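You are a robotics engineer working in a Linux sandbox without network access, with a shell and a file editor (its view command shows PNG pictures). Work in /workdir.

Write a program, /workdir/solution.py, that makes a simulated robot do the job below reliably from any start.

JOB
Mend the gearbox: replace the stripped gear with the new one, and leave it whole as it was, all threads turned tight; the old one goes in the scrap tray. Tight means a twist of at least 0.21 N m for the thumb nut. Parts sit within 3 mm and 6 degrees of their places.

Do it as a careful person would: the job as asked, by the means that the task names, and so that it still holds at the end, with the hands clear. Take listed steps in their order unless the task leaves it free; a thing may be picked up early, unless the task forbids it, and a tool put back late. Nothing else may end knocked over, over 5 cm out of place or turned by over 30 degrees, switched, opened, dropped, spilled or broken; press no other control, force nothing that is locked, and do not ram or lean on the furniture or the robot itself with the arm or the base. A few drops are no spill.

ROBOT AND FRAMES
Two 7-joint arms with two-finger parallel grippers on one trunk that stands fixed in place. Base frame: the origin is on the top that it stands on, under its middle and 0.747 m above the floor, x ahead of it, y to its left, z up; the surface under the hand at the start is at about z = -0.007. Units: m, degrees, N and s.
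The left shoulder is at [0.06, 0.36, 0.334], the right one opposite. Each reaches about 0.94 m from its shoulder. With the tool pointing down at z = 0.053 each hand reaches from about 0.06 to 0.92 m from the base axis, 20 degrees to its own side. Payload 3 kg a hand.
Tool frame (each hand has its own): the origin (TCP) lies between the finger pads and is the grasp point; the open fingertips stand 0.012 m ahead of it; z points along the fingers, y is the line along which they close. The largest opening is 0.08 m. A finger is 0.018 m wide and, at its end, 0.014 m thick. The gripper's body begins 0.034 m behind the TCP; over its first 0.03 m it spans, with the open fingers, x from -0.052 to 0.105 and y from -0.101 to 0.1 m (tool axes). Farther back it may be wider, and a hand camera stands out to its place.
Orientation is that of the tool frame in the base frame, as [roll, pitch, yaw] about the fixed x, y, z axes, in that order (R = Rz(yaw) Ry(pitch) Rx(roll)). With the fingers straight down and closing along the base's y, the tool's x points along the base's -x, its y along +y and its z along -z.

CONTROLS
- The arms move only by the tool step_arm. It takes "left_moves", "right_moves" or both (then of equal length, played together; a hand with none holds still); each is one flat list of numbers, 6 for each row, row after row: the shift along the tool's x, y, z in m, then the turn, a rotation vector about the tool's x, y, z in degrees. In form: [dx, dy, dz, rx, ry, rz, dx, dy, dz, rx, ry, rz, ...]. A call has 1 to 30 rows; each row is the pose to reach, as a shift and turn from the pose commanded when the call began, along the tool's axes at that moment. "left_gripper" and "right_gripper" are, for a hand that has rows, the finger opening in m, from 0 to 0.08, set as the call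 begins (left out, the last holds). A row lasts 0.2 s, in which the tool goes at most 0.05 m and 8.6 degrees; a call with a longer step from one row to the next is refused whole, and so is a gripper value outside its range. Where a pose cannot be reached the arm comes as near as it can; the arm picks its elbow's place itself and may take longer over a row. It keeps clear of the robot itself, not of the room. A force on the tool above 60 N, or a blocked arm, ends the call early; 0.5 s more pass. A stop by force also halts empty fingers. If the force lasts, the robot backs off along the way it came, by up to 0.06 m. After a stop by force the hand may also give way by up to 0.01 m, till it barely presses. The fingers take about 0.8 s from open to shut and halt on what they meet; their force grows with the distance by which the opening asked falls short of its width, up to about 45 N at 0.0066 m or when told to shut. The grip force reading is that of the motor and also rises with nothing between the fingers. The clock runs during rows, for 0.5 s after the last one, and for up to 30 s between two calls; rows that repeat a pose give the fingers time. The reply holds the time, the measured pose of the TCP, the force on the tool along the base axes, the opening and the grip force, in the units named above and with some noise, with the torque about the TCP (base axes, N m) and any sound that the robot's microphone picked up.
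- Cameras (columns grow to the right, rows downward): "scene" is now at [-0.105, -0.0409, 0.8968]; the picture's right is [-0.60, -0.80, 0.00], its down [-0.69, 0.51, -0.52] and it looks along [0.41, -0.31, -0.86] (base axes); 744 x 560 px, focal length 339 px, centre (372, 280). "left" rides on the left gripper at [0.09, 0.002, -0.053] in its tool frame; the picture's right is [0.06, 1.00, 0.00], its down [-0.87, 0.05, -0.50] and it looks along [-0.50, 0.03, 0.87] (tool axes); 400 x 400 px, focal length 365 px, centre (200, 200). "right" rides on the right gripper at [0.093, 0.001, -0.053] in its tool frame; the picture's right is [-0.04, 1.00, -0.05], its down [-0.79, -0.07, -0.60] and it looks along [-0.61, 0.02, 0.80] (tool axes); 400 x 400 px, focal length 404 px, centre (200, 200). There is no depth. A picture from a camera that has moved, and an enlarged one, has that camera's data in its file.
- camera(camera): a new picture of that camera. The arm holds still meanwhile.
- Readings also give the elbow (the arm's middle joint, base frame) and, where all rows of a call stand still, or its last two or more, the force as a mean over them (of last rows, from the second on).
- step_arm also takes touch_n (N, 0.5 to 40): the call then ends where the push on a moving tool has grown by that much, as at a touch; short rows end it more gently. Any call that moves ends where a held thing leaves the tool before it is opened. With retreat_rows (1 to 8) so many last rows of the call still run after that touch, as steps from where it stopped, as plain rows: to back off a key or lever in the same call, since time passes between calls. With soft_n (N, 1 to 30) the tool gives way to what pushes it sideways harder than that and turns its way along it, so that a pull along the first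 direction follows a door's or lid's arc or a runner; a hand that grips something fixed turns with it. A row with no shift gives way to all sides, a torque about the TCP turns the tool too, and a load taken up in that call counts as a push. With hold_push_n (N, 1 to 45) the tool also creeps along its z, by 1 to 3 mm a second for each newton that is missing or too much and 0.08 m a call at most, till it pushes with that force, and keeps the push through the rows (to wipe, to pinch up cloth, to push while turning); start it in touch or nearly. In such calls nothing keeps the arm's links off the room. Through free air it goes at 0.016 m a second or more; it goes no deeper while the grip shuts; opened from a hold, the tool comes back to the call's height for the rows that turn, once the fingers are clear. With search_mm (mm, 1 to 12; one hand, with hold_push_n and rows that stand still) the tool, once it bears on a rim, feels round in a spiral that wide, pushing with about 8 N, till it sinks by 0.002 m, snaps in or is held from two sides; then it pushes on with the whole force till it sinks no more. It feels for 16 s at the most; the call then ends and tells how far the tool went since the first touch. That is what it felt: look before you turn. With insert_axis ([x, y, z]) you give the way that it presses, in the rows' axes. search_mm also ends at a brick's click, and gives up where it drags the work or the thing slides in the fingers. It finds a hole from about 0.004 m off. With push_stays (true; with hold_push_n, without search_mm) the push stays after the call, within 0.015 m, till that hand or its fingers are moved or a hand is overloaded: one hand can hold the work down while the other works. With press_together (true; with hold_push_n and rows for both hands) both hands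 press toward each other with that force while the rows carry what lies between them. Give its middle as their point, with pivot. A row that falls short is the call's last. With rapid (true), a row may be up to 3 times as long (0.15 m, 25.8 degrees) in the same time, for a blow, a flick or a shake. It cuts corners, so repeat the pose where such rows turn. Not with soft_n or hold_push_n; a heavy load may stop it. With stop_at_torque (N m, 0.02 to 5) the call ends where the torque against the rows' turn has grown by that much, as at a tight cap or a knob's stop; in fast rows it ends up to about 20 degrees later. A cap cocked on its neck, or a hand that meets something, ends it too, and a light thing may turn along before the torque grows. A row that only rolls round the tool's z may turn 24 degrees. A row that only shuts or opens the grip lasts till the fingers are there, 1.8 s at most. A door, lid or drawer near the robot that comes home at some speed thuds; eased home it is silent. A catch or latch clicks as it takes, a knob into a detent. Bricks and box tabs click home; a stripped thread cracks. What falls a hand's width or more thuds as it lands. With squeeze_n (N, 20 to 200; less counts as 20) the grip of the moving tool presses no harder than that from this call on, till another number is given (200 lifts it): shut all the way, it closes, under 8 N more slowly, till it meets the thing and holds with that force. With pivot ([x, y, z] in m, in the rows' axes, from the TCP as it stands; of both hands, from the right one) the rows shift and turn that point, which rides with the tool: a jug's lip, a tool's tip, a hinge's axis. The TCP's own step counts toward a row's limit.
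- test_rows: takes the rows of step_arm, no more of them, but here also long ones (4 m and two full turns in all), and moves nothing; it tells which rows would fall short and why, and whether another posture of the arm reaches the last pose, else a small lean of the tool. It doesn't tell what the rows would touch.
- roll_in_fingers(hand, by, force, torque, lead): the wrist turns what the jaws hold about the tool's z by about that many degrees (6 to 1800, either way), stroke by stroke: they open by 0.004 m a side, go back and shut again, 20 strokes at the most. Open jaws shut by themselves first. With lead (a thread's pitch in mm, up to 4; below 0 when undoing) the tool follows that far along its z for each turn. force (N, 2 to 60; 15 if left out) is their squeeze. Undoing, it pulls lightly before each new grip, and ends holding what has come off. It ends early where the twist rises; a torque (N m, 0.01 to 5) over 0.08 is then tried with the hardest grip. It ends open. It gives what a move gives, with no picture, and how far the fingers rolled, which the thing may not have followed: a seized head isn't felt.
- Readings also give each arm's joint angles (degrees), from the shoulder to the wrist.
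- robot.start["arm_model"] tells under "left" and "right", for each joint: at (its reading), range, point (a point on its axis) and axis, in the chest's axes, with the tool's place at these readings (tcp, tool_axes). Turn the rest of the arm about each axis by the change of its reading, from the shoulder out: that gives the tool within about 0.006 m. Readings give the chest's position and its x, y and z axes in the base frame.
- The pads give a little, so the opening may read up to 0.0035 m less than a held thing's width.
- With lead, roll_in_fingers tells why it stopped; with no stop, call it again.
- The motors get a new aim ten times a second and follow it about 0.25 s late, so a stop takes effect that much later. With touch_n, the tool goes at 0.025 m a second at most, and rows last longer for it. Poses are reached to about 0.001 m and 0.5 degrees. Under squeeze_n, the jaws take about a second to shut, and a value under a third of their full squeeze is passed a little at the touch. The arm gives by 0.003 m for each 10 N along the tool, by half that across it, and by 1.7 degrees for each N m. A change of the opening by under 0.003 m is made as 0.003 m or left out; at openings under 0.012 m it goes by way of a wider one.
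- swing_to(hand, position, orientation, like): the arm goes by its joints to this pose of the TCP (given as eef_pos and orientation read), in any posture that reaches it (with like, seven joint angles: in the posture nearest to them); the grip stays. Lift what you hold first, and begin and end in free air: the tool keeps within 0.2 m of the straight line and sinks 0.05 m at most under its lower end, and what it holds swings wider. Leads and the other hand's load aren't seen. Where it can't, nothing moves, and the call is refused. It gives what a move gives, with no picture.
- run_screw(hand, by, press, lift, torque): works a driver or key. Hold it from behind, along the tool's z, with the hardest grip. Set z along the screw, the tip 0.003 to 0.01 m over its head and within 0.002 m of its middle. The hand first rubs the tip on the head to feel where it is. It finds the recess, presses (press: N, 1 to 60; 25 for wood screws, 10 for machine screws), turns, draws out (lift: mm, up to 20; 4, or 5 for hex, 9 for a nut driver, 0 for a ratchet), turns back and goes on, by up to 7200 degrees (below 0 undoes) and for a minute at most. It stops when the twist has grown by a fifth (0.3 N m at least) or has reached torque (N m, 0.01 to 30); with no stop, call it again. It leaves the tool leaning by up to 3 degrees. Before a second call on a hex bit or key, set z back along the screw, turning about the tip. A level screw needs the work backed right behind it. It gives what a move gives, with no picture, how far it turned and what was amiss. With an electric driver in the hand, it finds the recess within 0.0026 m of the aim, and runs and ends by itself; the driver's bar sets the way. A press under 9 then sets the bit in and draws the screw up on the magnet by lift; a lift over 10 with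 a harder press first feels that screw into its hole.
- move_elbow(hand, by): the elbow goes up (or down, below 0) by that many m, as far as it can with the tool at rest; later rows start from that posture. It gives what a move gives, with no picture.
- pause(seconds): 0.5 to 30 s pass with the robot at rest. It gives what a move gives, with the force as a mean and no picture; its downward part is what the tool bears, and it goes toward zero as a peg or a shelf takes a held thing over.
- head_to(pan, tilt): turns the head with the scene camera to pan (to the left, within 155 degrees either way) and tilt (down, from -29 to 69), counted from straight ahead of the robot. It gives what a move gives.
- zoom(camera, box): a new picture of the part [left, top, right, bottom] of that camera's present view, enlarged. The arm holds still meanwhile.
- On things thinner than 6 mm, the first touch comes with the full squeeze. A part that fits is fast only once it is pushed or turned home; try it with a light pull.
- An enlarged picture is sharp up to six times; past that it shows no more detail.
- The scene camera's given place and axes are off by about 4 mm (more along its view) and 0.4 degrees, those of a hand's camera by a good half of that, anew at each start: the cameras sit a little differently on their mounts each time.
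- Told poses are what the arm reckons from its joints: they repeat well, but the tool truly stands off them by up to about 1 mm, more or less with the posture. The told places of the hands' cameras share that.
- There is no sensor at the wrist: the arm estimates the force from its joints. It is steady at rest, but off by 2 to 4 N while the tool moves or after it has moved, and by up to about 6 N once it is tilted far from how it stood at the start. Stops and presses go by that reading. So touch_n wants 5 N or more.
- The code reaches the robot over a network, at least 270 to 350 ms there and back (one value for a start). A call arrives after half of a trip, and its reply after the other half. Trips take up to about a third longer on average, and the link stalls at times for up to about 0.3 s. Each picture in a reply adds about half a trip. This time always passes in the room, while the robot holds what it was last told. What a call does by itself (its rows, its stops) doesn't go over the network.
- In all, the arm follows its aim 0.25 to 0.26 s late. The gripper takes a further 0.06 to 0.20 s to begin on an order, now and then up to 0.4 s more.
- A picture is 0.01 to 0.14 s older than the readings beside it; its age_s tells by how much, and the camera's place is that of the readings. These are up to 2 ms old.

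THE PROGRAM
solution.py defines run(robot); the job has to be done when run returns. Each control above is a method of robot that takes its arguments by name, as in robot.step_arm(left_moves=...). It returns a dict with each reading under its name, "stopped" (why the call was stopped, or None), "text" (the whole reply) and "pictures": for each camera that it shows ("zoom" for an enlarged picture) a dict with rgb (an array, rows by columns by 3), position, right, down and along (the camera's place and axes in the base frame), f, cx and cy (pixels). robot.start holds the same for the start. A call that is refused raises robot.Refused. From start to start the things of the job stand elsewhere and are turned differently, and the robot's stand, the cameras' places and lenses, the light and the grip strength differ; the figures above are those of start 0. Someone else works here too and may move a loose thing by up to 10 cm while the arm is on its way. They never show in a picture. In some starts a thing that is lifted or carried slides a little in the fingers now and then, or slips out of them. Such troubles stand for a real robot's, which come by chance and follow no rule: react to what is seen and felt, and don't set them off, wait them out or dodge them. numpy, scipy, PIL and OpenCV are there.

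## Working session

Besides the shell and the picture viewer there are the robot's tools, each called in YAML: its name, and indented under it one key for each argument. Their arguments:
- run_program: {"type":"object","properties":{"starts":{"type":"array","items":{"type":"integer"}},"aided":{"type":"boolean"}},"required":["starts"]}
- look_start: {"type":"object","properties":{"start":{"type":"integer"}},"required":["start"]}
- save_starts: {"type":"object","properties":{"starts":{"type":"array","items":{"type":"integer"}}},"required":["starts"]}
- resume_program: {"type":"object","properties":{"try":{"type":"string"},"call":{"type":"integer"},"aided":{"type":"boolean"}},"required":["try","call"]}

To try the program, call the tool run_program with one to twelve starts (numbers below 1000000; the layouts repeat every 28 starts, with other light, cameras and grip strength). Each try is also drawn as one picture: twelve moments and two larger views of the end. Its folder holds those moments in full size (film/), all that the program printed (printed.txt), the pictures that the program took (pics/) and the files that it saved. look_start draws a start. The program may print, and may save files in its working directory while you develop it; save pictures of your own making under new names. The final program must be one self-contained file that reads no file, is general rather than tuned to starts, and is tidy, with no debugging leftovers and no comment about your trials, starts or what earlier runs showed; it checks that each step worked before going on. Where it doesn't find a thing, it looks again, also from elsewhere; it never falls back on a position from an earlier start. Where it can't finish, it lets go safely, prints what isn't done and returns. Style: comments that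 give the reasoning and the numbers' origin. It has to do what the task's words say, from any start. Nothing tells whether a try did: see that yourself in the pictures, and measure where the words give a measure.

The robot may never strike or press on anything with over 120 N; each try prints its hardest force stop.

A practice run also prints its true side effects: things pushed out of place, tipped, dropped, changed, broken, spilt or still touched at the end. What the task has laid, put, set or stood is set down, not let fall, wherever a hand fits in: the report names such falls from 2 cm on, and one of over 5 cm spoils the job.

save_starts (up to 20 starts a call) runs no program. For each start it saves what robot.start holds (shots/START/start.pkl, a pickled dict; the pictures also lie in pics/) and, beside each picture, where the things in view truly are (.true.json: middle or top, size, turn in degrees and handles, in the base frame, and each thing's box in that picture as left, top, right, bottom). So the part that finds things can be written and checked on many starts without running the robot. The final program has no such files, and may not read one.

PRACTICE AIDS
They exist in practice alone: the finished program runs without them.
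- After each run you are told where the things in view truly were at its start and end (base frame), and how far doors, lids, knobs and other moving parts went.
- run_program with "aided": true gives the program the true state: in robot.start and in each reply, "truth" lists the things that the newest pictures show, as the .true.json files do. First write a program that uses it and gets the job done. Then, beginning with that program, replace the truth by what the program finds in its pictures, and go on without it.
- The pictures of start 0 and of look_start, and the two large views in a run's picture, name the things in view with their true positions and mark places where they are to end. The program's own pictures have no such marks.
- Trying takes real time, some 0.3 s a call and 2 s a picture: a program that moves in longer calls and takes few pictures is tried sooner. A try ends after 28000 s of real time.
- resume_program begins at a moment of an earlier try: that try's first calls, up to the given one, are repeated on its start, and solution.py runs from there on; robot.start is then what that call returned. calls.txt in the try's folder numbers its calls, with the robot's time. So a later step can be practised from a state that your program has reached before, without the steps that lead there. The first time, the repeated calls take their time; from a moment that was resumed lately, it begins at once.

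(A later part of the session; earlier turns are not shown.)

```bash
cd /workdir && sed -n 420,640p src/job.py; cat src/hooks.py src/dev.py; cat build.sh hdr.py tail.py; cat sm.py tr.sh
```

```text
        if part in self.nuts:
            self.unscrew(part)
        else:
            self.find_box()
            part.pose = self.seat(part)
            stance = self.along_box(part, self.box.pose, self.heights(self.box))
            if stance is None:
                raise Trouble(f"there is no room to take the {part.name}")
            p, heading, tilt = stance
            self.go(p + 0.03 * UP, heading, tilt, grip=self.grip_width(part) + 0.012)
            self.reach_down(p)
            self.close_on(part)
        self.take_hold(part)
        clear = arm.aim_p + (0.006 - self.height_over(STUD_TOP)) * UP
        for _ in range(4):
            if not arm.line(clear, step=0.004, touch_n=10) or arm.opening < self.held_width - 0.006:
                part.fitted = False
                self.redraw_box()
                return self.check_grip()
            self.wiggle(2)
        raise Trouble(f"the {part.name} is stuck")

    def lay_aside(self, part):
        if part.fitted:
            self.lift_off(part)
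        elif self.held is not part:
            self.pick(part)
        self.park()

    def tray_stance(self, tilts):
        """The stance that stands a gear in the tray: in the middle, or up to 12 mm from it."""
        heights, points = self.heights(self.old_gear), hand_points(0.034)
        floor = self.tray.pose.on(0, TRAY_FLOOR)._replace(size=self.new_gear.pose.size)
        heights[self.table.patch(self.tray.pose.to_base(level(oblong(0.043, 0.043), 0)))] = floor.z
        for tilt, shift, heading in product(tilts, [np.zeros(2), *circle(0.012, 0, 8)], self.headings(floor.p)):
            stance = self.grip_point(self.old_gear, floor.moved(floor.xy + shift), tilt), heading, tilt
            if self.allows(heights, points, *stance):
                return stance
        return None

    def scrap(self, gear):
        if gear.fitted:
            self.lift_off(gear)
        for _ in range(5):
            self.find(self.tray)
            stance = self.held and self.tray_stance([self.level_tilt()])
            if stance:
                p, heading, tilt = stance
                floor = at(p, self.tray.pose.on(0, TRAY_FLOOR).z)
                self.follow_slide(self.picture(of_load=True))
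                if self.set_down(*self.stance_for(floor, heading, tilt)):
                    gear.pose = gear.pose._replace(z=floor[2])
                    self.find(self.tray)
                    self.find(gear)
                    inside = self.tray.pose.R.T @ (gear.pose.p - self.tray.pose.p)
                    if abs(inside).max() < 0.028 and gear.pose.lean < 15:
                        return
                continue
            # A tray close to the shoulder takes a tilted hand, and so a new grip on the gear.
            if self.held:
                self.park()
            stance = self.tray_stance(self.TILTS)
            if stance is None:
                raise Trouble("the hand can't get at the tray")
            self.pick(gear, [tilt for tilt in self.TILTS if self.tray_stance([tilt - 2]) and self.tray_stance([tilt + 2])]
                      or [stance[2]])
        raise Trouble("the stripped gear does not get into the tray")

    def height_over(self, z):
        """How far the held part's underside is above this height of the gearbox's drawing."""
        return self.held_pose(self.hold).z - self.box.pose.on(0, z).z

    def offer(self, part, entry, heading):
        """Holds a part just above what it goes on, lined up by a last look at both."""
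        def stance(z):
            tilt, turn_by = self.level_tilt(), 0.0
            if part not in self.nuts:
                yaw = bearing(tool_axes(heading, tilt) @ self.hold.R[:, 0])
                turn_by = wrap(self.box.pose.yaw - yaw, part.period)
            return self.stance_for(self.box.pose.on(part.seat[0], z).p, heading + turn_by, tilt)

        for _ in range(3):
            self.go(*stance(STUD_TOP + 0.025))
            view = self.picture(of_load=True)
            self.follow_slide(view)
            view.cover(part.hull(self.held_pose(self.hold)))
            seen = fit(self.box.shape, self.box.pose, [view], doubts(0.002, 1))
            if likeness(self.box.shape, seen, [view]) > 0.7 * self.SURE and self.off_by(seen, self.box.pose) < 0.002:
                break
            self.find_box()
        if abs(self.level_tilt()) > 12:
            raise Trouble(f"the {part.name} has tipped in the fingers")
        self.go(*stance(entry + 0.004))

    def feel_for_hole(self):
        self.arm.play([(self.arm.aim_p, self.arm.aim_R)] * 2, hold_push_n=8, search_mm=3)

    def wiggle(self, angle, sink=0.0):
        p, R = self.arm.aim_p - sink * UP, self.arm.aim_R
        self.arm.play([(p, R @ turn("z", angle * share / 3)) for share in (1, 2, 3, 2, 1, 0, -1, -2, -3, -2, -1, 0)])

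    def put_on(self, part):
        """Slides the new gear or the bridge down to its seat."""
        arm, seat = self.arm, part.seat[1]
        if part.fitted:
            self.lift_off(part)
        self.pick_upright(part)
        stance = self.along_box(part, self.box.pose, self.heights(self.box))
        if stance is None:
            raise Trouble(f"there is no room to fit the {part.name}")
        self.offer(part, STUD_TOP if part is self.bridge else SHAFT_TOP, stance[1])
        for attempt in range(7):
            arm.line(at(arm.aim_p, arm.p[2] - self.height_over(seat) - 0.004), step=0.002, touch_n=6 + attempt)
            self.check_grip()
            gap = self.height_over(seat)
            if gap < 0.003:  # whatever it may catch on is 7 mm or more above the seat
                break
            if part is self.new_gear and gap < 0.014:
                self.wiggle(TOOTH * 0.6, sink=0.002)  # tooth on tooth
            elif attempt % 2:
                self.wiggle(1.5, sink=0.002)
            else:
                self.feel_for_hole()
        else:
            raise Trouble(f"the {part.name} does not go down to its seat")
        self.let_go()
        part.fitted = True
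        self.redraw_box()
        if not self.sits(part):
            raise Trouble(f"the {part.name} is not seen on its seat")

    def height_on_seat(self, part):
        """How far above its seat a part is seen from two sides; None if it isn't there."""
        self.find_box()
        seat = self.seat(part)
        point = seat.on(0, part.height).p
        views = [self.look_at(point, 0.12 + part.radius, tilts=tilts) for tilts in ((0, 15, 30), (40, 30, 50))]
        yaws = (0,) if part is self.bridge else np.arange(3) * part.period / 3
        guesses = [guess for z in (0, 0.004, 0.008, 0.012) for guess in turned(seat.on(0, z), yaws)]
        score, pose = best_fit(part.shape, guesses, [view for view in views if view] or [self.picture()],
                               doubts(0.002, 5, z=0.003), 0.003)
        return pose.z - seat.z if score > self.SURE and length(pose.xy - seat.xy) < 0.003 else None

    def sits(self, part):
        height = self.height_on_seat(part)
        return height is not None and height < 0.0025

    def take_stock(self, part):
        """A part may have fallen back on its stud or shaft, or off it."""
        seat = self.seat(part)
        if part is not self.held and (part.fitted or length(part.pose.xy - seat.xy) < 0.03):
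            height = self.height_on_seat(part)
            part.fitted, part.slack = height is not None, max(height or 0.0, 0.0)
            part.pose = seat._replace(z=self.table.z)
            self.redraw_box()

    # ---- the whole

    def get_clear(self):
        """After any trouble: the hand lets go, or lays down what it carries, and rises."""
        arm = self.arm
        if self.held and not self.held.fitted:
            if self.table.patch(self.box.hull())[self.table.index(arm.p)]:
                arm.line(arm.aim_p + max(0.01 - self.height_over(STUD_TOP), 0) * UP, step=0.004, touch_n=15)
            self.check_grip()
            self.park()
        elif arm.p[2] < 0.3:
            self.held = None
            arm.jaws(max(arm.opening + 0.01, 0.03))
            self.rise(0.04)

    def attempt(self, name, step, *part):
        """Does a step; after a failure, makes sure of how things are and tries again."""
        troubles = (Trouble, self.robot.Refused)
        for failures in range(6):
            try:
                if part and failures == 3 and not self.held:
                    self.measure_box()
                if part and failures:
                    self.take_stock(*part)
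                step(*part)
                return True
            except troubles as trouble:
                print(f"Trouble in {name}: {trouble}")
                with suppress(*troubles):
                    self.get_clear()
        return False

    def mend(self):
        first, second = self.nuts
        steps = [("finding the things", self.survey),
                 ("making room to work", self.make_room),
                 ("taking the first nut off", self.lay_aside, first),
                 ("taking the second nut off", self.lay_aside, second),
                 ("taking the bridge off", self.lay_aside, self.bridge),
                 ("putting the stripped gear in the tray", self.scrap, self.old_gear),
                 ("fitting the new gear", self.put_on, self.new_gear),
                 ("fitting the bridge", self.put_on, self.bridge),
                 ("tightening the first nut", self.put_nut_on, first),
                 ("tightening the second nut", self.put_nut_on, second)]
        while steps and self.attempt(*steps[0]):
            del steps[0]
        last = ("putting the gearbox back in its place", self.put_back)
        if self.home and (self.held or not self.attempt(*last)):
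            steps.append(last)
        with suppress(self.robot.Refused):
            self.arm.tuck(15 * self.arm.inward)
        print("Not done: " + "; ".join(step[0] for step in steps) if steps else "The gearbox is mended.")


def run(robot):
    Mender(robot).mend()

def _err(thing, pose=None):
    pose = pose or thing.pose
    name = {'gearbox': 'housing', 'tray': 'scrap'}.get(thing.name, thing.name)
    t = T(name, pose.xy)
    if not t or 'foot_top_z' not in t: return '%s %s lean%.0f' % (thing.name, _fmt(list(pose[:4])), pose.lean)
    e = 1000 * (np.r_[pose.on(0, thing.height / 2).xy - t['centre'][:2], pose.z - t['foot_top_z'][0]])
    return '%s err[%.1f %.1f %.1f] yaw%.1f lean%.0f/%s' % (thing.name, *e, wrap(pose.yaw - t.get('yaw', 0), thing.period), pose.lean, t.get('tilt'))
def _hook(cls, name, after):
    f = getattr(cls, name)
    def g(self, *a, **k):
        old = _state.get('tag'); _state['tag'] = name + ' ' + str(getattr(a[0], 'name', '') if a else ''); _state['me'] = self
        try: r = f(self, *a, **k)
        finally: _state['tag'] = old
        o = after(self, r, *a)
        if o is not None: log(name, *o)
        return r
    setattr(cls, name, g)
_bf = best_fit
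def best_fit(*a):
    r = _bf(*a); _state['score'] = round(float(r[0]), 2); return r
_F = lambda s: [round(float(v), 1) for v in s.arm.reading('ft_force')]
_hook(Handler, 'find', lambda s, r, t, *a: None)
_hook(Handler, 'refine', lambda s, r, t, v: (r, _state['score'], _err(t)))
_hook(Handler, 'seek', lambda s, r, t, *a: (r[0], _err(t, r[1])))
_hook(Handler, 'confirm', lambda s, r, t, *a: (r, _state['score'], _err(t)))
def _th(s, r, p): _state['h'] = s.hold.p; return (' see_hold', _state['score'], _err(p, s.held_pose(s.hold)))
_hook(Handler, 'take_hold', _th)
_hook(Handler, 'follow_slide', lambda s, r, v: (' see_hold', np.round(1000 * (s.hold.p - _state['h']), 1), _err(s.held, s.held_pose(s.hold))))
_hook(Handler, 'set_down', lambda s, r, p, h, t, *a: (r, p, t, *a))
_hook(Mender, 'choose_arm', lambda s, r: (s.arm.side, len(s.table.leaflets), _err(s.box), _err(s.new_gear), _err(s.tray)))
_hook(Mender, 'measure_box', lambda s, r: (_err(s.box), s.box.pose.size, T('housing') and T('housing').get('size'), s.arm.mount, [n.slack for n in s.nuts]))
_hook(Mender, 'work_place', lambda s, r: (s.arm.side, r and np.array(r[:4]) - s.box.pose[:4]))
_hook(Mender, 'walk', lambda s, r, g, t: (s.off_by(s.box.pose, g),))
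_hook(Mender, 'comes_up', lambda s, r: (r, round(1000 * (s.arm.p[2] - s.arm.aim_p[2]) + 3, 1), _F(s)))
_hook(Mender, 'twist', lambda s, r, n, z: (r, TS('thumb nut', s.arm.p), T('housing') and T('housing').get('yaw')))
_hook(Mender, 'offer', lambda s, r, p, *a: (_err(p, s.held_pose(s.hold)), 'aim', np.round(1000 * (s.held_pose(s.hold).xy - s.seat(p).xy), 1), _err(s.box)))
_hook(Mender, 'feel_for_hole', lambda s, r: (s.held and s.height_over(s.held.seat[1]),))
_hook(Mender, 'wiggle', lambda s, r, *a: (s.held and s.height_over(s.held.seat[1]),))
_hook(Mender, 'height_on_seat', lambda s, r, p: ('sits', r, _state['score'], p.name, TS(p.name, s.seat(p).xy)))
_hook(Mender, 'put_back', lambda s, r: [TS('thumb nut', s.seat(n).xy) for n in s.nuts] + [TS('housing')])
def print(*a):
    log('PRINT', *a)
    if not str(a[0]).startswith('Trouble'): builtins.print(str(a[0])[:60])
import builtins, pickle, time as _time
_f = open('log.txt', 'w')
_shots = open('shots.pkl', 'wb')
_state = {'n': 0, 'truth': [], 't': 0}
def _fmt(x):
    if isinstance(x, (float, np.floating)): return '%g' % round(x, 4 if abs(x) < 2 else 1)
    if isinstance(x, (np.ndarray, list, tuple)) and np.ndim(np.array(x, dtype=object)) > 0: return '[' + ','.join(_fmt(v) for v in x) + ']'
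    return str(x)
def log(*a): builtins.print(_state['n'], 't%.0f' % _state['t'], *[_fmt(x) for x in a], file=_f, flush=True)
def T(name, near=None):
    c = [t for t in _state['truth'] if name in t['name'] and 'centre' in t]
    if not c: return None
    return c[0] if near is None else min(c, key=lambda t: np.linalg.norm(np.array(t['centre'][:len(near)]) - near))
def TS(name, near=None):
    t = T(name, near)
    return 'T(none)' if t is None else ('T(%s %s y%s t%s)' % (name, t['centre'], t.get('yaw'), t.get('tilt'))).replace(', ', ',')
class Spy:
    def __init__(s, r):
        s._r = r; s.start = r.start; s.Refused = r.Refused; s._last = dict(r.start); _state['truth'] = r.start.get('truth', [])
        s._c = open('trace.txt', 'w')
    def __getattr__(s, name):
        def call(**k):
            try:
                r = getattr(s._r, name)(**k)
            except s.Refused as e:
                log('REFUSED', name, str(e)[:200]); raise
            _state['n'] += 1; _state['t'] = r.get('t', _state['t'])
            if 'truth' in r:
                names = {t['name'] for t in r['truth']}
                _state['truth'] = r['truth'] + [t for t in _state['truth'] if t['name'] not in names]
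            s._last.update(r)
            h = 'left' if 'left_moves' in k else 'right'
            brief = {a: (b if 'moves' not in a else (len(b) // 6, [round(x, 4) for x in b[-6:]])) for a, b in k.items()}
            extra = [l for l in r['text'].split('\n') if not l.startswith(('t:', 'left_', 'right_', 'left joints', 'right joints', 'chest', 'head', 'taken', 'stops so far'))]
            builtins.print(_state['n'], _state['t'], name, str(brief).replace(' ', ''), *[str(r.get(h + x, '')).replace(' ', '') for x in ('_eef_pos', '_orientation', '_ft_force', '_ft_torque', '_opening', '_grasp_force', '_joint angles')], extra, file=s._c, flush=True)
            for c, p in r.get('pictures', {}).items():
                cam = k.get('camera', c)
                pickle.dump(dict(n=_state['n'], tag=_state.get('tag'), cam=cam, pic=p, truth=_state['truth'], p=s._last.get(cam + '_eef_pos'), o=s._last.get(cam + '_orientation'), opening=s._last.get(cam + '_opening'), readings={a: b for a, b in s._last.items() if a.startswith(('left_', 'right_'))}), _shots); _shots.flush()
            return r
        return call
#!/bin/bash
cd /workdir; P="hdr.py src/motion.py src/sight.py src/parts.py src/table.py src/hand.py src/job.py"
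if [ "$1" = final ]; then cat $P > solution.py; else cat $P src/dev.py src/hooks.py "$@" tail.py > solution.py; fi
python3 -m pyflakes solution.py 2>/dev/null | grep -v "redefin\|imported but"; python3 -c "import runpy,os;os.makedirs('/tmp/fk',exist_ok=True);os.chdir('/tmp/fk');runpy.run_path('/workdir/solution.py')"
"""Mends the gearbox: both thumb nuts and the bridge come off, the stripped gear goes in the
scrap tray, the new one on its shaft, and bridge and nuts go back on, turned tight.

Things are found by laying drawings of them on the edges in the pictures. Every step is
checked by sight or touch, and is begun anew, with a fresh look, if it went wrong.
"""
from collections import namedtuple
from contextlib import suppress
from functools import lru_cache
from itertools import islice, product

import cv2
import numpy as np
from scipy import ndimage
from scipy.spatial.transform import Rotation
_run0=run
def run(robot):
    import traceback
    try: _run0(Spy(robot))
    except Exception:
        log(traceback.format_exc()); builtins.print('CRASH')
import sys,glob,re
for d in sorted(glob.glob('runs/%s*'%sys.argv[1])):
    L=open(d+'/log.txt').read().split('\n'); print('==',d[5:],'feel',sum('feel_for' in l for l in L),'wig',sum(' wiggle' in l for l in L),'park',sum('set_down' in l for l in L),'tw',' '.join(l.split()[3][:4] if ' twist ' in l else '|' for l in L if ' twist ' in l or 'sits' in l and 'nut' in l))
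    for l in L:
        if re.search('Trouble|Not done|REFUSED|Error|refine False|confirm|sits False|set_down False| None',l) and ' twist ' not in l: print('  ',l[:130].replace('PRINT ',''))
    for l in open(d+'/trace.txt'):
        if re.search('passed its limit|blocked|crack|thud',l): print('  !',l[:12],l[l.rfind("['"):][:70].strip())
#!/bin/bash
# tr.sh run from to : trace and log lines
(awk -v a=$2 -v b=$3 '$1>=a && $1<=b && $3!="camera"' runs/$1/trace.txt | sed -E "s/step_arm //; s/'(right|left)_moves'://; s/'(right|left)_gripper'/g/; s/stopped in (row [0-9]+) \([a-z]+ hand\):/\1/; s/the force on the tool changed by as much as was asked/TOUCH/; s/; the commanded pose[^]]*//; s/\.0([],])/\1/g; s/([^0-9])0\.([0-9])/\1.\2/g; s/ \[\]$//" | cut -c1-260;  awk -v a=$2 -v b=$3 '$1>=a && $1<=b' runs/$1/log.txt | cut -c1-170) | sort -s -n -k1,1 | head -${4:-40}
```

```bash
cd /workdir && cat src/sight.py src/parts.py src/table.py
```

```text
# ---------------------------------------------------------------- pictures and shapes

def circle(radius, x=0.0, corners=24, phase=0.0):
    return radius * unit(phase + np.arange(corners) * 360 / corners) + [x, 0]


def oblong(half_x, half_y):
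    return np.array([[1, -1], [1, 1], [-1, 1], [-1, -1]]) * [half_x, half_y]


def level(xy, z):
    return np.c_[xy, np.broadcast_to(z, len(xy))]


def grid(centre, reach, step):
    line = np.arange(-round(reach / step), round(reach / step) + 1) * step
    points = np.stack(np.meshgrid(line, line), axis=-1).reshape(-1, 2)
    return points[length(points) <= reach + step / 2] + centre[:2]


@lru_cache(1000)
def axes_of(roll, pitch, yaw):
    return turn("xyz", [roll, pitch, yaw])


class Pose(namedtuple("Pose", "x y z yaw size pitch roll", defaults=(0.0, 0.0))):
    """Where the middle of a thing's underside is; size scales its drawing."""

    @property
    def p(self):
        return np.array(self[:3])

    @property
    def xy(self):
        return np.array(self[:2])

    @property
    def R(self):
        return axes_of(self.roll, self.pitch, self.yaw)

    @property
    def lean(self):
        return np.degrees(np.arccos(np.clip(self.R[2, 2], -1, 1)))

    def to_base(self, points):
        return self.size * np.asarray(points) @ self.R.T + self.p

    def moved(self, p, **others):
        return self._replace(**dict(zip("xyz", p)), **others)

    def with_axes(self, R):
        pitch = np.degrees(np.arcsin(np.clip(-R[2, 0], -1, 1)))
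        return self._replace(yaw=bearing(R[:, 0]), pitch=pitch, roll=bearing(R[2, ::-1]))

    def on(self, x, z):
        """The pose of a part that sits at this place of the drawing."""
        return self.moved(self.to_base([x, 0, z]))


class Shape:
    """A thing's drawing: points along its edges, and the convex solids that can hide them."""

    def __init__(self, spacing=0.002):
        self.spacing, self.solids = spacing, []
        self.edges = np.zeros((0, 4, 3))  # point, direction, normals of the faces that meet there
        self.crease = np.zeros(0, bool)  # an edge that is no crease shows only in outline

    def edge(self, a, b, face, other_face, crease=True):
        n = max(1, round(length(b - a) / self.spacing))
        rows = [[a + (b - a) * (i + 0.5) / n, (b - a) / length(b - a), face, other_face] for i in range(n)]
        self.edges = np.concatenate([self.edges, rows])
        self.crease = np.r_[self.crease, [crease] * n]

    def mark(self, outline, z, face=UP):
        corners = level(outline, z)
        for a, b in zip(corners, np.roll(corners, -1, axis=0)):
            self.edge(a, b, face, face)
        return self

    def prism(self, outline, low, high, drawn=True):
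        ends = np.roll(outline, -1, axis=0)
        sides = np.cross(level(ends - outline, 0), UP)
        sides /= length(sides)[:, None]
        self.solids.append((np.r_[sides, [UP, -UP]], np.r_[np.sum(sides[:, :2] * outline, axis=1), high, -low]))
        for i in range(len(outline) if drawn else 0):
            self.edge(at(outline[i], high), at(ends[i], high), sides[i], UP)
            self.edge(at(outline[i], low), at(ends[i], low), sides[i], -UP)
            self.edge(at(outline[i], low), at(outline[i], high), sides[i], sides[i - 1], len(outline) == 4)
        return self

    def add(self, part, x=0.0, z=0.0, drawn=True):
        shift = np.array([x, 0, z])
        if drawn:
            self.edges = np.concatenate([self.edges, part.edges + np.outer([1, 0, 0, 0], shift)])
            self.crease = np.r_[self.crease, part.crease]
        self.solids += [(normals, offsets + normals @ shift) for normals, offsets in part.solids]
        return self

    def hides(self, pose, points, eye):
        points, eye = [(q - pose.p) @ pose.R / pose.size for q in (points, eye)]
        hidden = np.zeros(len(points), bool)
        for normals, offsets in self.solids:
            outside = points @ normals.T - offsets + 0.0002  # shrunk, so as not to hide its own edges
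            slope = (eye - points) @ normals.T + 1e-12
            enters = np.where(slope < 0, -outside / slope, 0).max(axis=1)
            leaves = np.where(slope > 0, -outside / slope, 1).min(axis=1)
            hidden |= enters < leaves
        return hidden

    def in_sight(self, pose, eye):
        """Points and directions, in the drawing, of the edges that show from there."""
        ray = (eye - pose.p) @ pose.R / pose.size - self.edges[:, 0]
        facing = (np.einsum("nfk,nk->nf", self.edges[:, 2:], ray) > 0).sum(axis=1)
        edges = self.edges[np.where(self.crease, facing > 0, facing == 1)]
        edges = edges[~self.hides(pose, pose.to_base(edges[:, 0]), eye)]
        return edges[:, 0], edges[:, 1]


class View:
    """A picture and its camera. `mount` corrects the told place and axes of a hand
    camera, in the axes `tool` of its hand."""

    def __init__(self, picture, tool=np.eye(3), mount=np.zeros(6)):
        self.told_eye = np.array(picture["position"])
        self.told_axes = np.array([picture[name] for name in ("right", "down", "along")])
        self.f, self.middle = picture["f"], np.array([picture["cx"], picture["cy"]]) - 0.5
        self.tool = tool
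        self.remount(mount)
        self.rgb = cv2.GaussianBlur(np.float32(picture["rgb"]), (0, 0), 0.8)
        self.open = np.zeros(self.rgb.shape[:2], np.float32)
        self.open[3:-3, 3:-3] = 1
        # Slopes count against the brightness around them, so that shade doesn't matter;
        # the 25 grey levels keep the grain down in the dark.
        around = cv2.GaussianBlur(self.rgb, (0, 0), 4) + 25
        self.slopes = [cv2.Sobel(self.rgb, -1, *way) / 8 / around for way in ((1, 0), (0, 1))]

    def remount(self, mount):
        self.eye = self.told_eye + self.tool @ mount[:3]
        self.axes = self.told_axes @ Rotation.from_rotvec(self.tool @ mount[3:], degrees=True).as_matrix().T

    def pixels(self, points):
        local = (points - self.eye) @ self.axes.T
        return self.middle + self.f * local[..., :2] / np.maximum(local[..., 2:], 0.01)

    def zoom(self, point):
        """Pixels to the metre at this point."""
        return self.f / max((point - self.eye) @ self.axes[2], 0.02)

    def cover(self, corners):
        """Strikes out the part of the picture behind these points' hull."""
        cv2.fillConvexPoly(self.open, cv2.convexHull(np.int32(self.pixels(corners))), 0)

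    def shows(self, points):
        return sample(self.open, self.pixels(points)) > 0.5

    def grain(self, blur):
        """Cosine and sine of twice the edges' direction, fading where there is no edge."""
        gx, gy = self.slopes
        xx, yy, xy = [cv2.GaussianBlur((a * b).sum(axis=2), (0, 0), blur) for a, b in ((gx, gx), (gy, gy), (gx, gy))]
        return np.dstack([xx - yy, 2 * xy]) * (self.open / (xx + yy + FAINT ** 2 / max(blur, 1)))[..., None]


FAINT = 0.05  # a slope per pixel between that of wood grain and that of a real edge


def sample(image, pixels):
    flat = np.float32(pixels).reshape(-1, 2)
    block = np.resize(flat, (len(flat) // 1024 + 1, 1024, 2))  # remap takes no long rows
    values = cv2.remap(image, block, None, cv2.INTER_LINEAR)
    return values.reshape(-1, *image.shape[2:])[:len(flat)].reshape(pixels.shape[:-1] + image.shape[2:])


def outline(shape, pose, view):
    """The edges that face a view: their points in the drawing, pixels and normals there."""
    points, ways = shape.in_sight(pose, view.eye)
    pixels = view.pixels(pose.to_base(points))
    along = view.pixels(pose.to_base(points + 1e-4 * ways)) - pixels
    return points, pixels, along[:, ::-1] * [1, -1] / (length(along)[:, None] + 1e-12)


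def nearest_edges(view, pixels, normals, reach):
    """How far along each normal the likeliest edge lies, and how clear it is (0 to 1)."""
    steps = np.arange(-np.ceil(reach) - 1, np.ceil(reach) + 2)
    line = pixels[:, None] + steps[:, None] * normals[:, None]
    gx, gy = [sample(slope, line) for slope in view.slopes]
    nx, ny = normals.T[:, :, None, None]
    across, along = length(gx * nx + gy * ny), length(gx * ny - gy * nx)
    before, here, after = across[:, :-2], across[:, 1:-1], across[:, 2:]
    clear = here ** 2 / (here ** 2 + 3 * along[:, 1:-1] ** 2 + FAINT ** 2) * ((here >= before) & (here > after))
    best = np.arange(len(pixels)), np.argmax(clear * np.exp(-(steps[1:-1] / reach) ** 2), axis=1)
    bend = np.minimum(before[best] - 2 * here[best] + after[best], -1e-9)
    return steps[1:-1][best[1]] + np.clip((before[best] - after[best]) / bend / 2, -0.5, 0.5), clear[best]


def match(shape, pose, view, reach):
    points, pixels, normals = outline(shape, pose, view)
    shown = sample(view.open, pixels) > 0.5
    reach = np.clip(reach * view.zoom(pose.p), 1.5, 25)
    offsets, clear = nearest_edges(view, pixels[shown], normals[shown], reach)
    return points[shown], pixels[shown], normals[shown], offsets, clear, reach


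def likeness(shape, pose, views):
    """The share of a drawing's edges that the pictures show where the pose puts them."""
    found, wanted = 0.0, 1e-9
    for view in views:
        *_, offsets, clear, reach = match(shape, pose, view, 0.001)
        found += np.sum(clear * np.exp(-(offsets / reach / 0.7) ** 2))
        wanted += len(clear)
    return found / max(wanted, 0.4 * len(shape.in_sight(pose, views[-1].eye)[0]))


def fit(shape, pose, views, doubt, reach=0.004, mount=None):
    """Moves a drawing onto the edges in the pictures. `doubt` names the pose's free
    numbers and how far off each may be. A camera's `mount` is fitted along, in place."""
    spread = np.r_[list(doubt.values()), [] if mount is None else [0.004] * 3 + [0.25] * 3]
    prior = np.r_[[getattr(pose, name) for name in doubt], np.zeros(len(spread) - len(doubt))]
    x = np.r_[np.zeros(len(doubt)), [] if mount is None else mount] / spread

    def adopt(x):
        values = prior + x * spread
        if mount is not None:
            mount[:] = values[len(doubt):]
            for view in views:
                view.remount(mount)
        return pose._replace(**dict(zip(doubt, values)))

    def shifts(x, matches):
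        now = adopt(x)
        return np.concatenate([np.sum((view.pixels(now.to_base(points)) - pixels) * normals, axis=1)
                               for view, (points, pixels, normals, *_) in zip(views, matches)])

    for reach in np.r_[np.geomspace(reach, 0.001, 6), 0.001]:
        matches = [match(shape, adopt(x), view, reach) for view in views]
        offsets, clear = [np.concatenate([m[i] for m in matches]) for i in (3, 4)]
        scatter = np.concatenate([np.full(len(m[0]), m[5] / 2.5) for m in matches])
        J = np.transpose([shifts(x + 0.01 * e, matches) / 0.01 for e in np.eye(len(x))])
        step = np.zeros(len(x))
        for _ in range(4):
            # Points along one edge err together, so ten of them count as one.
            weights = 0.1 * clear / (1 + ((offsets - J @ step) / scatter) ** 2) ** 1.5
            step = np.linalg.solve(J.T * weights @ J + np.eye(len(x)), J.T @ (weights * offsets) - x)
        x += step
    return adopt(x)


def search(shape, poses, spots, step, view, count=3):
    """Tries a drawing in each of the poses on each of the spots, which lie `step` apart;
    gives the best few that are not on one another, each with its score."""
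    spots = spots[view.shows(level(spots, poses[0].z))]
    if not len(spots):
        return []
    grain = view.grain(max(0.8, 0.5 * step * view.zoom(at(spots.mean(axis=0), poses[0].z))))
    scores = np.zeros((len(poses), len(spots)))
    # Over a patch a third of the camera's height wide, the same edges face the camera.
    patches = np.unique(np.round(spots / (view.eye[2] - poses[0].z) * 3), axis=0, return_inverse=True)[1].ravel()
    for patch in range(patches.max() + 1):
        here = spots[patches == patch]
        for i, pose in enumerate(poses):
            pose = pose.moved(here.mean(axis=0))
            points, _, normals = outline(shape, pose, view)
            some = np.linspace(0, len(points) - 1, min(len(points), 90)).astype(int)
            pixels = view.pixels(pose.to_base(points[some]) + level(here - pose.xy, 0)[:, None])
            wanted = unit(2 * bearing(normals[some].T))
            scores[i, patches == patch] = np.einsum("snk,nk->s", sample(grain, pixels), wanted) / len(some)
    found = []
    while len(found) < count and scores.max() > 0:
        i, j = np.unravel_index(scores.argmax(), scores.shape)
        found.append((scores[i, j], poses[i].moved(spots[j])))
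        scores[:, length(spots - spots[j]) < 4 * step] = 0
    return found


# ---------------------------------------------------------------- the parts
# Drawings of the middle size, in metres, with heights from each thing's underside and
# x toward the big gear. The pictures give each thing's size as a factor on these.

STUD_X, STUD_TOP = 0.076, 0.094
SHAFT_X, SHAFT_TOP, STEP_X = 0.0212, 0.076, -0.0154
HOUSING_TOP, GEAR_SEAT, BRIDGE_SEAT, NUT_SEAT = 0.0342, 0.0453, 0.0685, 0.0809
TOOTH = 360 / 26
TRAY_FLOOR, TRAY_RIM = 0.004, 0.027


def draw_housing():
    shape = Shape(0.004).prism(oblong(0.0947, 0.0447), 0, HOUSING_TOP)
    for x in (-STUD_X, STUD_X):
        shape.prism(circle(0.0068, x, 16), HOUSING_TOP, BRIDGE_SEAT)
        shape.prism(circle(0.004, x, 12), BRIDGE_SEAT, STUD_TOP - 0.002)  # less the pointed ends
    shape.prism(circle(0.008, SHAFT_X, 16), HOUSING_TOP, GEAR_SEAT)
    for x in (SHAFT_X, STEP_X):
        shape.prism(circle(0.003, x, 10), GEAR_SEAT, SHAFT_TOP - 0.003)
    for radius, top in ((0.0235, 0.045), (0.011, 0.056), (0.006, 0.066)):  # the black step gear
        shape.prism(circle(radius, STEP_X, 10), HOUSING_TOP, top, drawn=False)
    return shape


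def draw_bridge():
    top = NUT_SEAT - BRIDGE_SEAT
    shape = Shape(0.003).prism(oblong(0.09, 0.0131), 0, top)
    for x, radius in ((-STUD_X, 0.0047), (STUD_X, 0.0047), (SHAFT_X, 0.0036), (STEP_X, 0.0036)):
        shape.mark(circle(radius, x, 14), top)
    return shape.mark(np.array([[0.0418, -0.007], [0.054, 0], [0.0418, 0.007]]), top)


def draw_gear():
    shape = Shape().prism(circle(0.0236, 0, 26), 0, 0.0078, drawn=False).prism(circle(0.01), 0.0078, 0.0213)
    shape.mark(circle(0.0032, 0, 16), 0.0213).mark(circle(0.0032, 0, 16), 0, -UP)
    for angle in (np.arange(26) + 0.5) * TOOTH:
        R = turn("z", angle)
        for side, z, face in ((1, 0.0078, UP), (-1, 0.0078, UP), (1, 0, -UP), (-1, 0, -UP)):
            shape.edge(R @ [0.0236, side * 0.0017, z], R @ [0.0274, side * 0.001, z], face, face)
    return shape


def draw_nut():
    shape = Shape().prism(circle(0.0151, 0, 12), 0.005, 0.0156).prism(circle(0.009, 0, 16), 0, 0.005)
    return shape.mark(circle(0.0043, 0, 16), 0.0156).mark(circle(0.0043, 0, 16), 0, -UP)


def draw_tray():
    """All of one colour, it shows well only in outline."""
    shape = Shape(0.004)
    for angle in range(0, 360, 90):
        R = turn("z", angle)
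        for half, z, face in ((0.055, TRAY_RIM, UP), (0.05, 0, -UP)):
            shape.edge(R @ [half, -0.045, z], R @ [half, 0.045, z], R @ [1, 0, -0.18], face, crease=False)
    return shape


def draw_leaflet():
    """A board that leans back, along x, from its lower edge."""
    shape = Shape(0.01)
    corners = np.array([[0, -1, 0], [0, 1, 0], [1, 1, 1], [1, -1, 1]]) * LEAFLET_CORNER
    for a, b in zip(corners, np.roll(corners, -1, axis=0)):
        shape.edge(a, b, UP, UP)
    return shape


LEAFLET_CORNER = np.array([0.152, 0.21, 0.264])
HOUSING, BRIDGE, GEAR, NUT = draw_housing(), draw_bridge(), draw_gear(), draw_nut()
TRAY, LEAFLET = draw_tray(), draw_leaflet()
WHOLE = (Shape().add(HOUSING).prism(circle(0.027, SHAFT_X, 12), GEAR_SEAT, GEAR_SEAT + 0.008, drawn=False)
         .add(BRIDGE, 0, BRIDGE_SEAT).add(NUT, STUD_X, NUT_SEAT).add(NUT, -STUD_X, NUT_SEAT))


# ---------------------------------------------------------------- the table

BALL = Rotation.create_group("I").apply([0.6, 0.0, 0.8])


def cover_arm(view, arm):
    """Strikes an arm out of a picture of the scene: it is as white as paper."""
    bar = 0.075 * at(unit(arm.sense * arm.reading("joint angles")[0] + 90), 0)
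    elbow, wrist = arm.reading("elbow"), arm.wrist(arm.p, arm.R)
    for a, b, radius in ((at(arm.shoulder, 0) - [0.05, 0, 0], arm.shoulder, 0.075),
                         (arm.shoulder - bar, arm.shoulder + bar, 0.065),
                         (arm.shoulder, elbow, 0.09), (elbow, wrist, 0.11), (wrist, arm.p + 0.07 * UP, 0.11)):
        view.cover(np.r_[a + radius * BALL, b + radius * BALL])


def cover_fingers(view, arm):
    for side in (-1, 1):
        corners = [[x * half, side * (arm.opening / 2 + y), z] for x in (-1, 1) for half, y, z in (
            (0.011, -0.002, 0.014), (0.011, 0.017, 0.014), (0.013, -0.002, -0.04),
            (0.013, 0.034, -0.02), (0.013, 0.034, -0.04))]
        view.cover(corners @ arm.R.T + arm.p)


class Table:
    """Where the top has been seen bare, and the leaflets that stand on it."""

    CELL = 0.005
    CORNER = np.array([-0.2, -1.1])

    def __init__(self):
        self.z = -0.005  # the middle of its range, until the gearbox is measured
        self.cells = np.stack(np.mgrid[:230, :440], axis=-1) * self.CELL + self.CORNER
        self.bare = np.zeros(self.cells.shape[:2], bool)
        self.top = ~self.bare
        self.leaflets = []

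    def index(self, xy):
        ij = np.round((xy[..., :2] - self.CORNER) / self.CELL).astype(int)
        return tuple(np.moveaxis(np.clip(ij, 0, np.array(self.bare.shape) - 1), -1, 0))

    def patch(self, corners, margin=0.0):
        """The cells under these points' hull."""
        corners = (corners[:, None, :2] + circle(margin + 1e-4, 0, 8)).reshape(-1, 2)
        hull = cv2.convexHull(np.int32((corners - self.CORNER)[:, ::-1] / self.CELL * 16))
        return cv2.fillConvexPoly(np.zeros(self.bare.shape, np.uint8), hull, 1, shift=4) > 0

    def heights(self, arms):
        """How high the things stand that are no part of the job."""
        heights = np.where(self.bare | ~self.top, 0.0, 0.05)  # small things, or nothing seen
        for pose in self.leaflets:
            depth, half, top = pose.size * LEAFLET_CORNER
            # Its foot runs on behind it by a third; 12 mm is the doubt in its place.
            under = self.patch(pose.to_base(LEAFLET.edges[:, 0] * [1.3, 1, 1]), 0.012)
            board = np.minimum(((self.cells - pose.xy) @ unit(pose.yaw) + 0.012) / depth, 1.03) * top
            heights[under] = np.maximum(board[under], 0)
        for arm in arms:
            plate = self.patch(oblong(0.135, 0.105) + arm.shoulder[:2] - [0.04, 0])
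            heights[plate] = 0.012
            heights[length(self.cells - arm.shoulder[:2]) < 0.072] = 0.4
        heights[length(self.cells) < 0.08] = 0.4  # the head's mast
        return self.z + heights

    def colours(self, view):
        """Sorts pixels by how their tint differs from the wood's in the same picture,
        which takes out the camera's cast and most of the light."""
        red, green, blue = np.log(cv2.GaussianBlur(view.rgb, (0, 0), 0.8) + 4).transpose(2, 0, 1)
        tints = np.dstack([red - blue, red - green, green])
        x, y = self.cells.transpose(2, 0, 1)
        points = level(self.cells[self.bare if self.bare.any() else (x > 0) & (x < 0.45) & (abs(y) < 0.3)], self.z)
        points = points[view.shows(points)]
        if len(points) < 50:
            return None
        wood = np.median(sample(tints, view.pixels(points)), axis=0)
        warmth, light = tints[..., 0] / wood[0], green - wood[2]
        redness = tints[..., 1] - wood[1] * np.clip(warmth, 0.6, 1.2)
        kinds = dict(wood=(warmth > 0.62) & (warmth < 1.6) & (abs(redness) < 0.13) & (light > -1.2),
                     pale=(warmth < 0.62) & (warmth > -0.2) & (light > -1.2) & (abs(tints[..., 1]) < 0.3),
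                     paper=((warmth < 0.7) & (abs(tints[..., 1]) < 0.35)) * np.clip(2 + 2 * light, 0, 1),
                     lit=light > -0.55,
                     slate=(warmth < 0.4) & (light < 0.1),
                     yellow=(green - blue > 0.5) & (tints[..., 1] > -0.1),
                     red=(tints[..., 1] > wood[1] + 0.15) & (red > wood[1] + wood[2] - 1.6))
        return {name: np.float32(mask) * view.open for name, mask in kinds.items()}

    def note(self, view):
        """Adds the wood that this view shows to what is known to be bare."""
        kinds = self.colours(view)
        if kinds:
            pixels = view.pixels(level(self.cells.reshape(-1, 2), self.z))
            wood = sample(kinds["wood"], pixels).reshape(self.bare.shape) > 0.5
            self.bare |= ndimage.binary_opening(wood, np.ones((3, 3))) & self.top

    def find_top(self, view):
        """The top is the hull of the well-lit wood: floor and doors are darker."""
        pixels = view.pixels(level(self.cells.reshape(-1, 2), self.z))
        kinds = self.colours(view)
        wood = sample(kinds["wood"] * kinds["lit"], pixels).reshape(self.bare.shape) > 0.5
        wood = ndimage.binary_opening(wood, np.ones((9, 9)))
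        if not wood.any():
            raise Trouble("the table top is not to be seen")
        self.top = self.patch(self.cells[wood])

    def find_leaflets(self, view):
        """A leaflet has paper along the inside of its outline and none outside."""
        kinds = self.colours(view)
        paper = cv2.GaussianBlur(2 * kinds["paper"] - view.open, (0, 0), 1.5)
        spots = self.cells[::2, ::2].reshape(-1, 2)
        spots = spots[(share(kinds["paper"], view, spots, 0.02, self.z) > 0.2) | ~view.shows(level(spots, self.z))]
        spots = spots[(spots[:, 0] > 0.15) & (length(spots) < 0.95)]
        middle = LEAFLET_CORNER * [0.5, 0, 0.5]
        rim = LEAFLET.edges[::3, 0] - middle
        guesses = []
        for yaw in range(-90, 180, 4):
            facing = spots[(spots - view.eye[:2]) @ unit(yaw) > -0.1]
            for size in (0.94, 1.0, 1.06) if len(facing) else ():
                pose = Pose(0, 0, self.z, yaw, size)
                inside, outside = [sample(paper, view.pixels(pose.to_base(middle + rim * scale) + level(facing, 0)[:, None]))
                                   for scale in (0.93, 1.08)]
                scores = np.mean(np.minimum(inside, -outside) + inside, axis=1)
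                guesses += [(scores[i], pose.moved(facing[i])) for i in np.argsort(-scores)[:4] if scores[i] > 0.1]
        for _, guess in sorted(guesses, reverse=True)[:150]:
            if all(length(guess.to_base(middle) - known.to_base(middle)) > 0.3 for known in self.leaflets):
                pose = fit(LEAFLET, guess, [view], dict(x=0.02, y=0.02, yaw=4, size=0.04), 0.02)
                if likeness(LEAFLET, pose, [view]) > 0.45:
                    self.leaflets.append(pose)

    def cover_leaflets(self, view):
        """Gearboxes are printed on them."""
        for pose in self.leaflets:
            corners = pose.to_base(LEAFLET.edges[:, 0])
            ahead = corners[(corners - view.eye) @ view.axes[2] > 0.02]
            if len(ahead):
                view.cover(ahead)


def share(mask, view, spots, radius, z):
    """How much of a ring round each spot has this colour."""
    return sample(mask, view.pixels(level(spots, z)[:, None] + level(circle(radius, 0, 12), 0))).mean(axis=1)


def doubts(shift, yaw, **others):
    return dict(x=shift, y=shift, yaw=yaw, **others)


def best_fit(shape, guesses, views, doubt, reach=0.004):
    """Fits from each guess; gives the best likeness and its pose."""
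    poses = [fit(shape, guess, views, doubt, reach) for guess in guesses]
    return max(((likeness(shape, pose, views), pose) for pose in poses), default=(0.0, None))


def turned(pose, angles):
    return [pose._replace(yaw=pose.yaw + angle) for angle in angles]


def spot_things(table, view):
    """The likeliest gearbox, new gear and tray in a view of the table, with their likeness.
    Colour only picks the spots worth trying; the edges decide."""
    kinds = table.colours(view)
    if not kinds:
        return {}
    z = table.z
    spots = grid(np.array([0.3, 0]), 1.0, 0.004)
    spots = spots[view.shows(level(spots, z)) & table.top[table.index(spots)]]
    slate = share(kinds["slate"], view, spots, 0.037, z + HOUSING_TOP)
    yellow = share(kinds["yellow"], view, spots, 0.008, z + NUT_SEAT)
    pale = share(kinds["pale"], view, spots, 0.018, z + 0.009) - share(kinds["pale"], view, spots, 0.04, z)
    red = share(kinds["red"], view, spots, 0.042, z + 0.015)
    found = {}
    finer = (spots[pale > 0.4][:, None] + grid(np.zeros(2), 0.00133, 0.00133)).reshape(-1, 2)  # for the teeth
    for name, shape, likely, step, yaws, twins in (
            ("gearbox", WHOLE, spots[(slate > 0.3) & (yellow > 0.8)], 0.004, range(0, 180, 4), (0, 180)),
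            ("new gear", GEAR, finer, 0.0015, np.arange(4) * TOOTH / 4, (0,)),
            ("tray", TRAY, spots[red > 0.7], 0.004, range(0, 90, 6), (0,))):
        poses = [Pose(0, 0, z, yaw, size) for yaw in yaws for size in (0.94, 1.0, 1.06)]
        guesses = [twin for _, pose in search(shape, poses, likely, step, view) for twin in turned(pose, twins)]
        found[name] = best_fit(shape, guesses, [view], doubts(0.005, 5, size=0.04), step)
    return found
```

```bash
cd /workdir && python3 sm.py 019_start71 | head -30; python3 sm.py 019_start78 | head -40
```

```text
== 019_start71 feel 1 wig 0 park 4 tw 0.2 0.35 0.48 | 0.49 0.36 0.11 0.57 0.97 |
  ! 237 533.1 st ['the right tool went since the first touch: [-0.0002, 0.0, -0.0001]',
  ! 262 577.4 st ['stopped in row 2 (right hand): the force on the tool passed its limi
  ! 264 581.2 st ['stopped in row 1 (right hand): the force on the tool passed its limi
== 019_start78 feel 0 wig 0 park 4 tw 0.03 0.23 0.18 0.31 0.31 0.33 0.36 0.43 0.21 0.25 0.42 0.35 0.32 0.42 0.28 0.34 0.11 0.37 0.32 0.33 0.38 0.44 |
   227 t513 refine False 0.08 new gear err[-28.2 94.6 -0.3] yaw-0.3 lean0/0
   229 t515 refine False 0.06 new gear err[-28.2 94.6 -0.3] yaw-0.3 lean0/0
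   233 t527 confirm True 0.77 new gear err[-0.0 0.9 -0.3] yaw-0.1 lean0/0
   441 t939 refine False 0.1 gearbox err[90.0 -33.6 -0.3] yaw89.1 lean0/0
   445 t952 confirm True 0.68 gearbox err[0.1 0.2 -0.3] yaw0.2 lean0/0
   460 t981 Trouble in tightening the second nut: the right arm did not get to its place (None)
   464 t988 Trouble in tightening the second nut: the right arm did not get to its place (None)
   469 t1002 Trouble in tightening the second nut: the right arm did not get to its place (None)
   473 t1008 Trouble in tightening the second nut: the right arm did not get to its place (None)
   477 t1017 Trouble in tightening the second nut: the right arm did not get to its place (None)
   481 t1023 Trouble in tightening the second nut: the right arm did not get to its place (None)
   486 t1035 Not done: tightening the second nut; putting the gearbox back in its place
```

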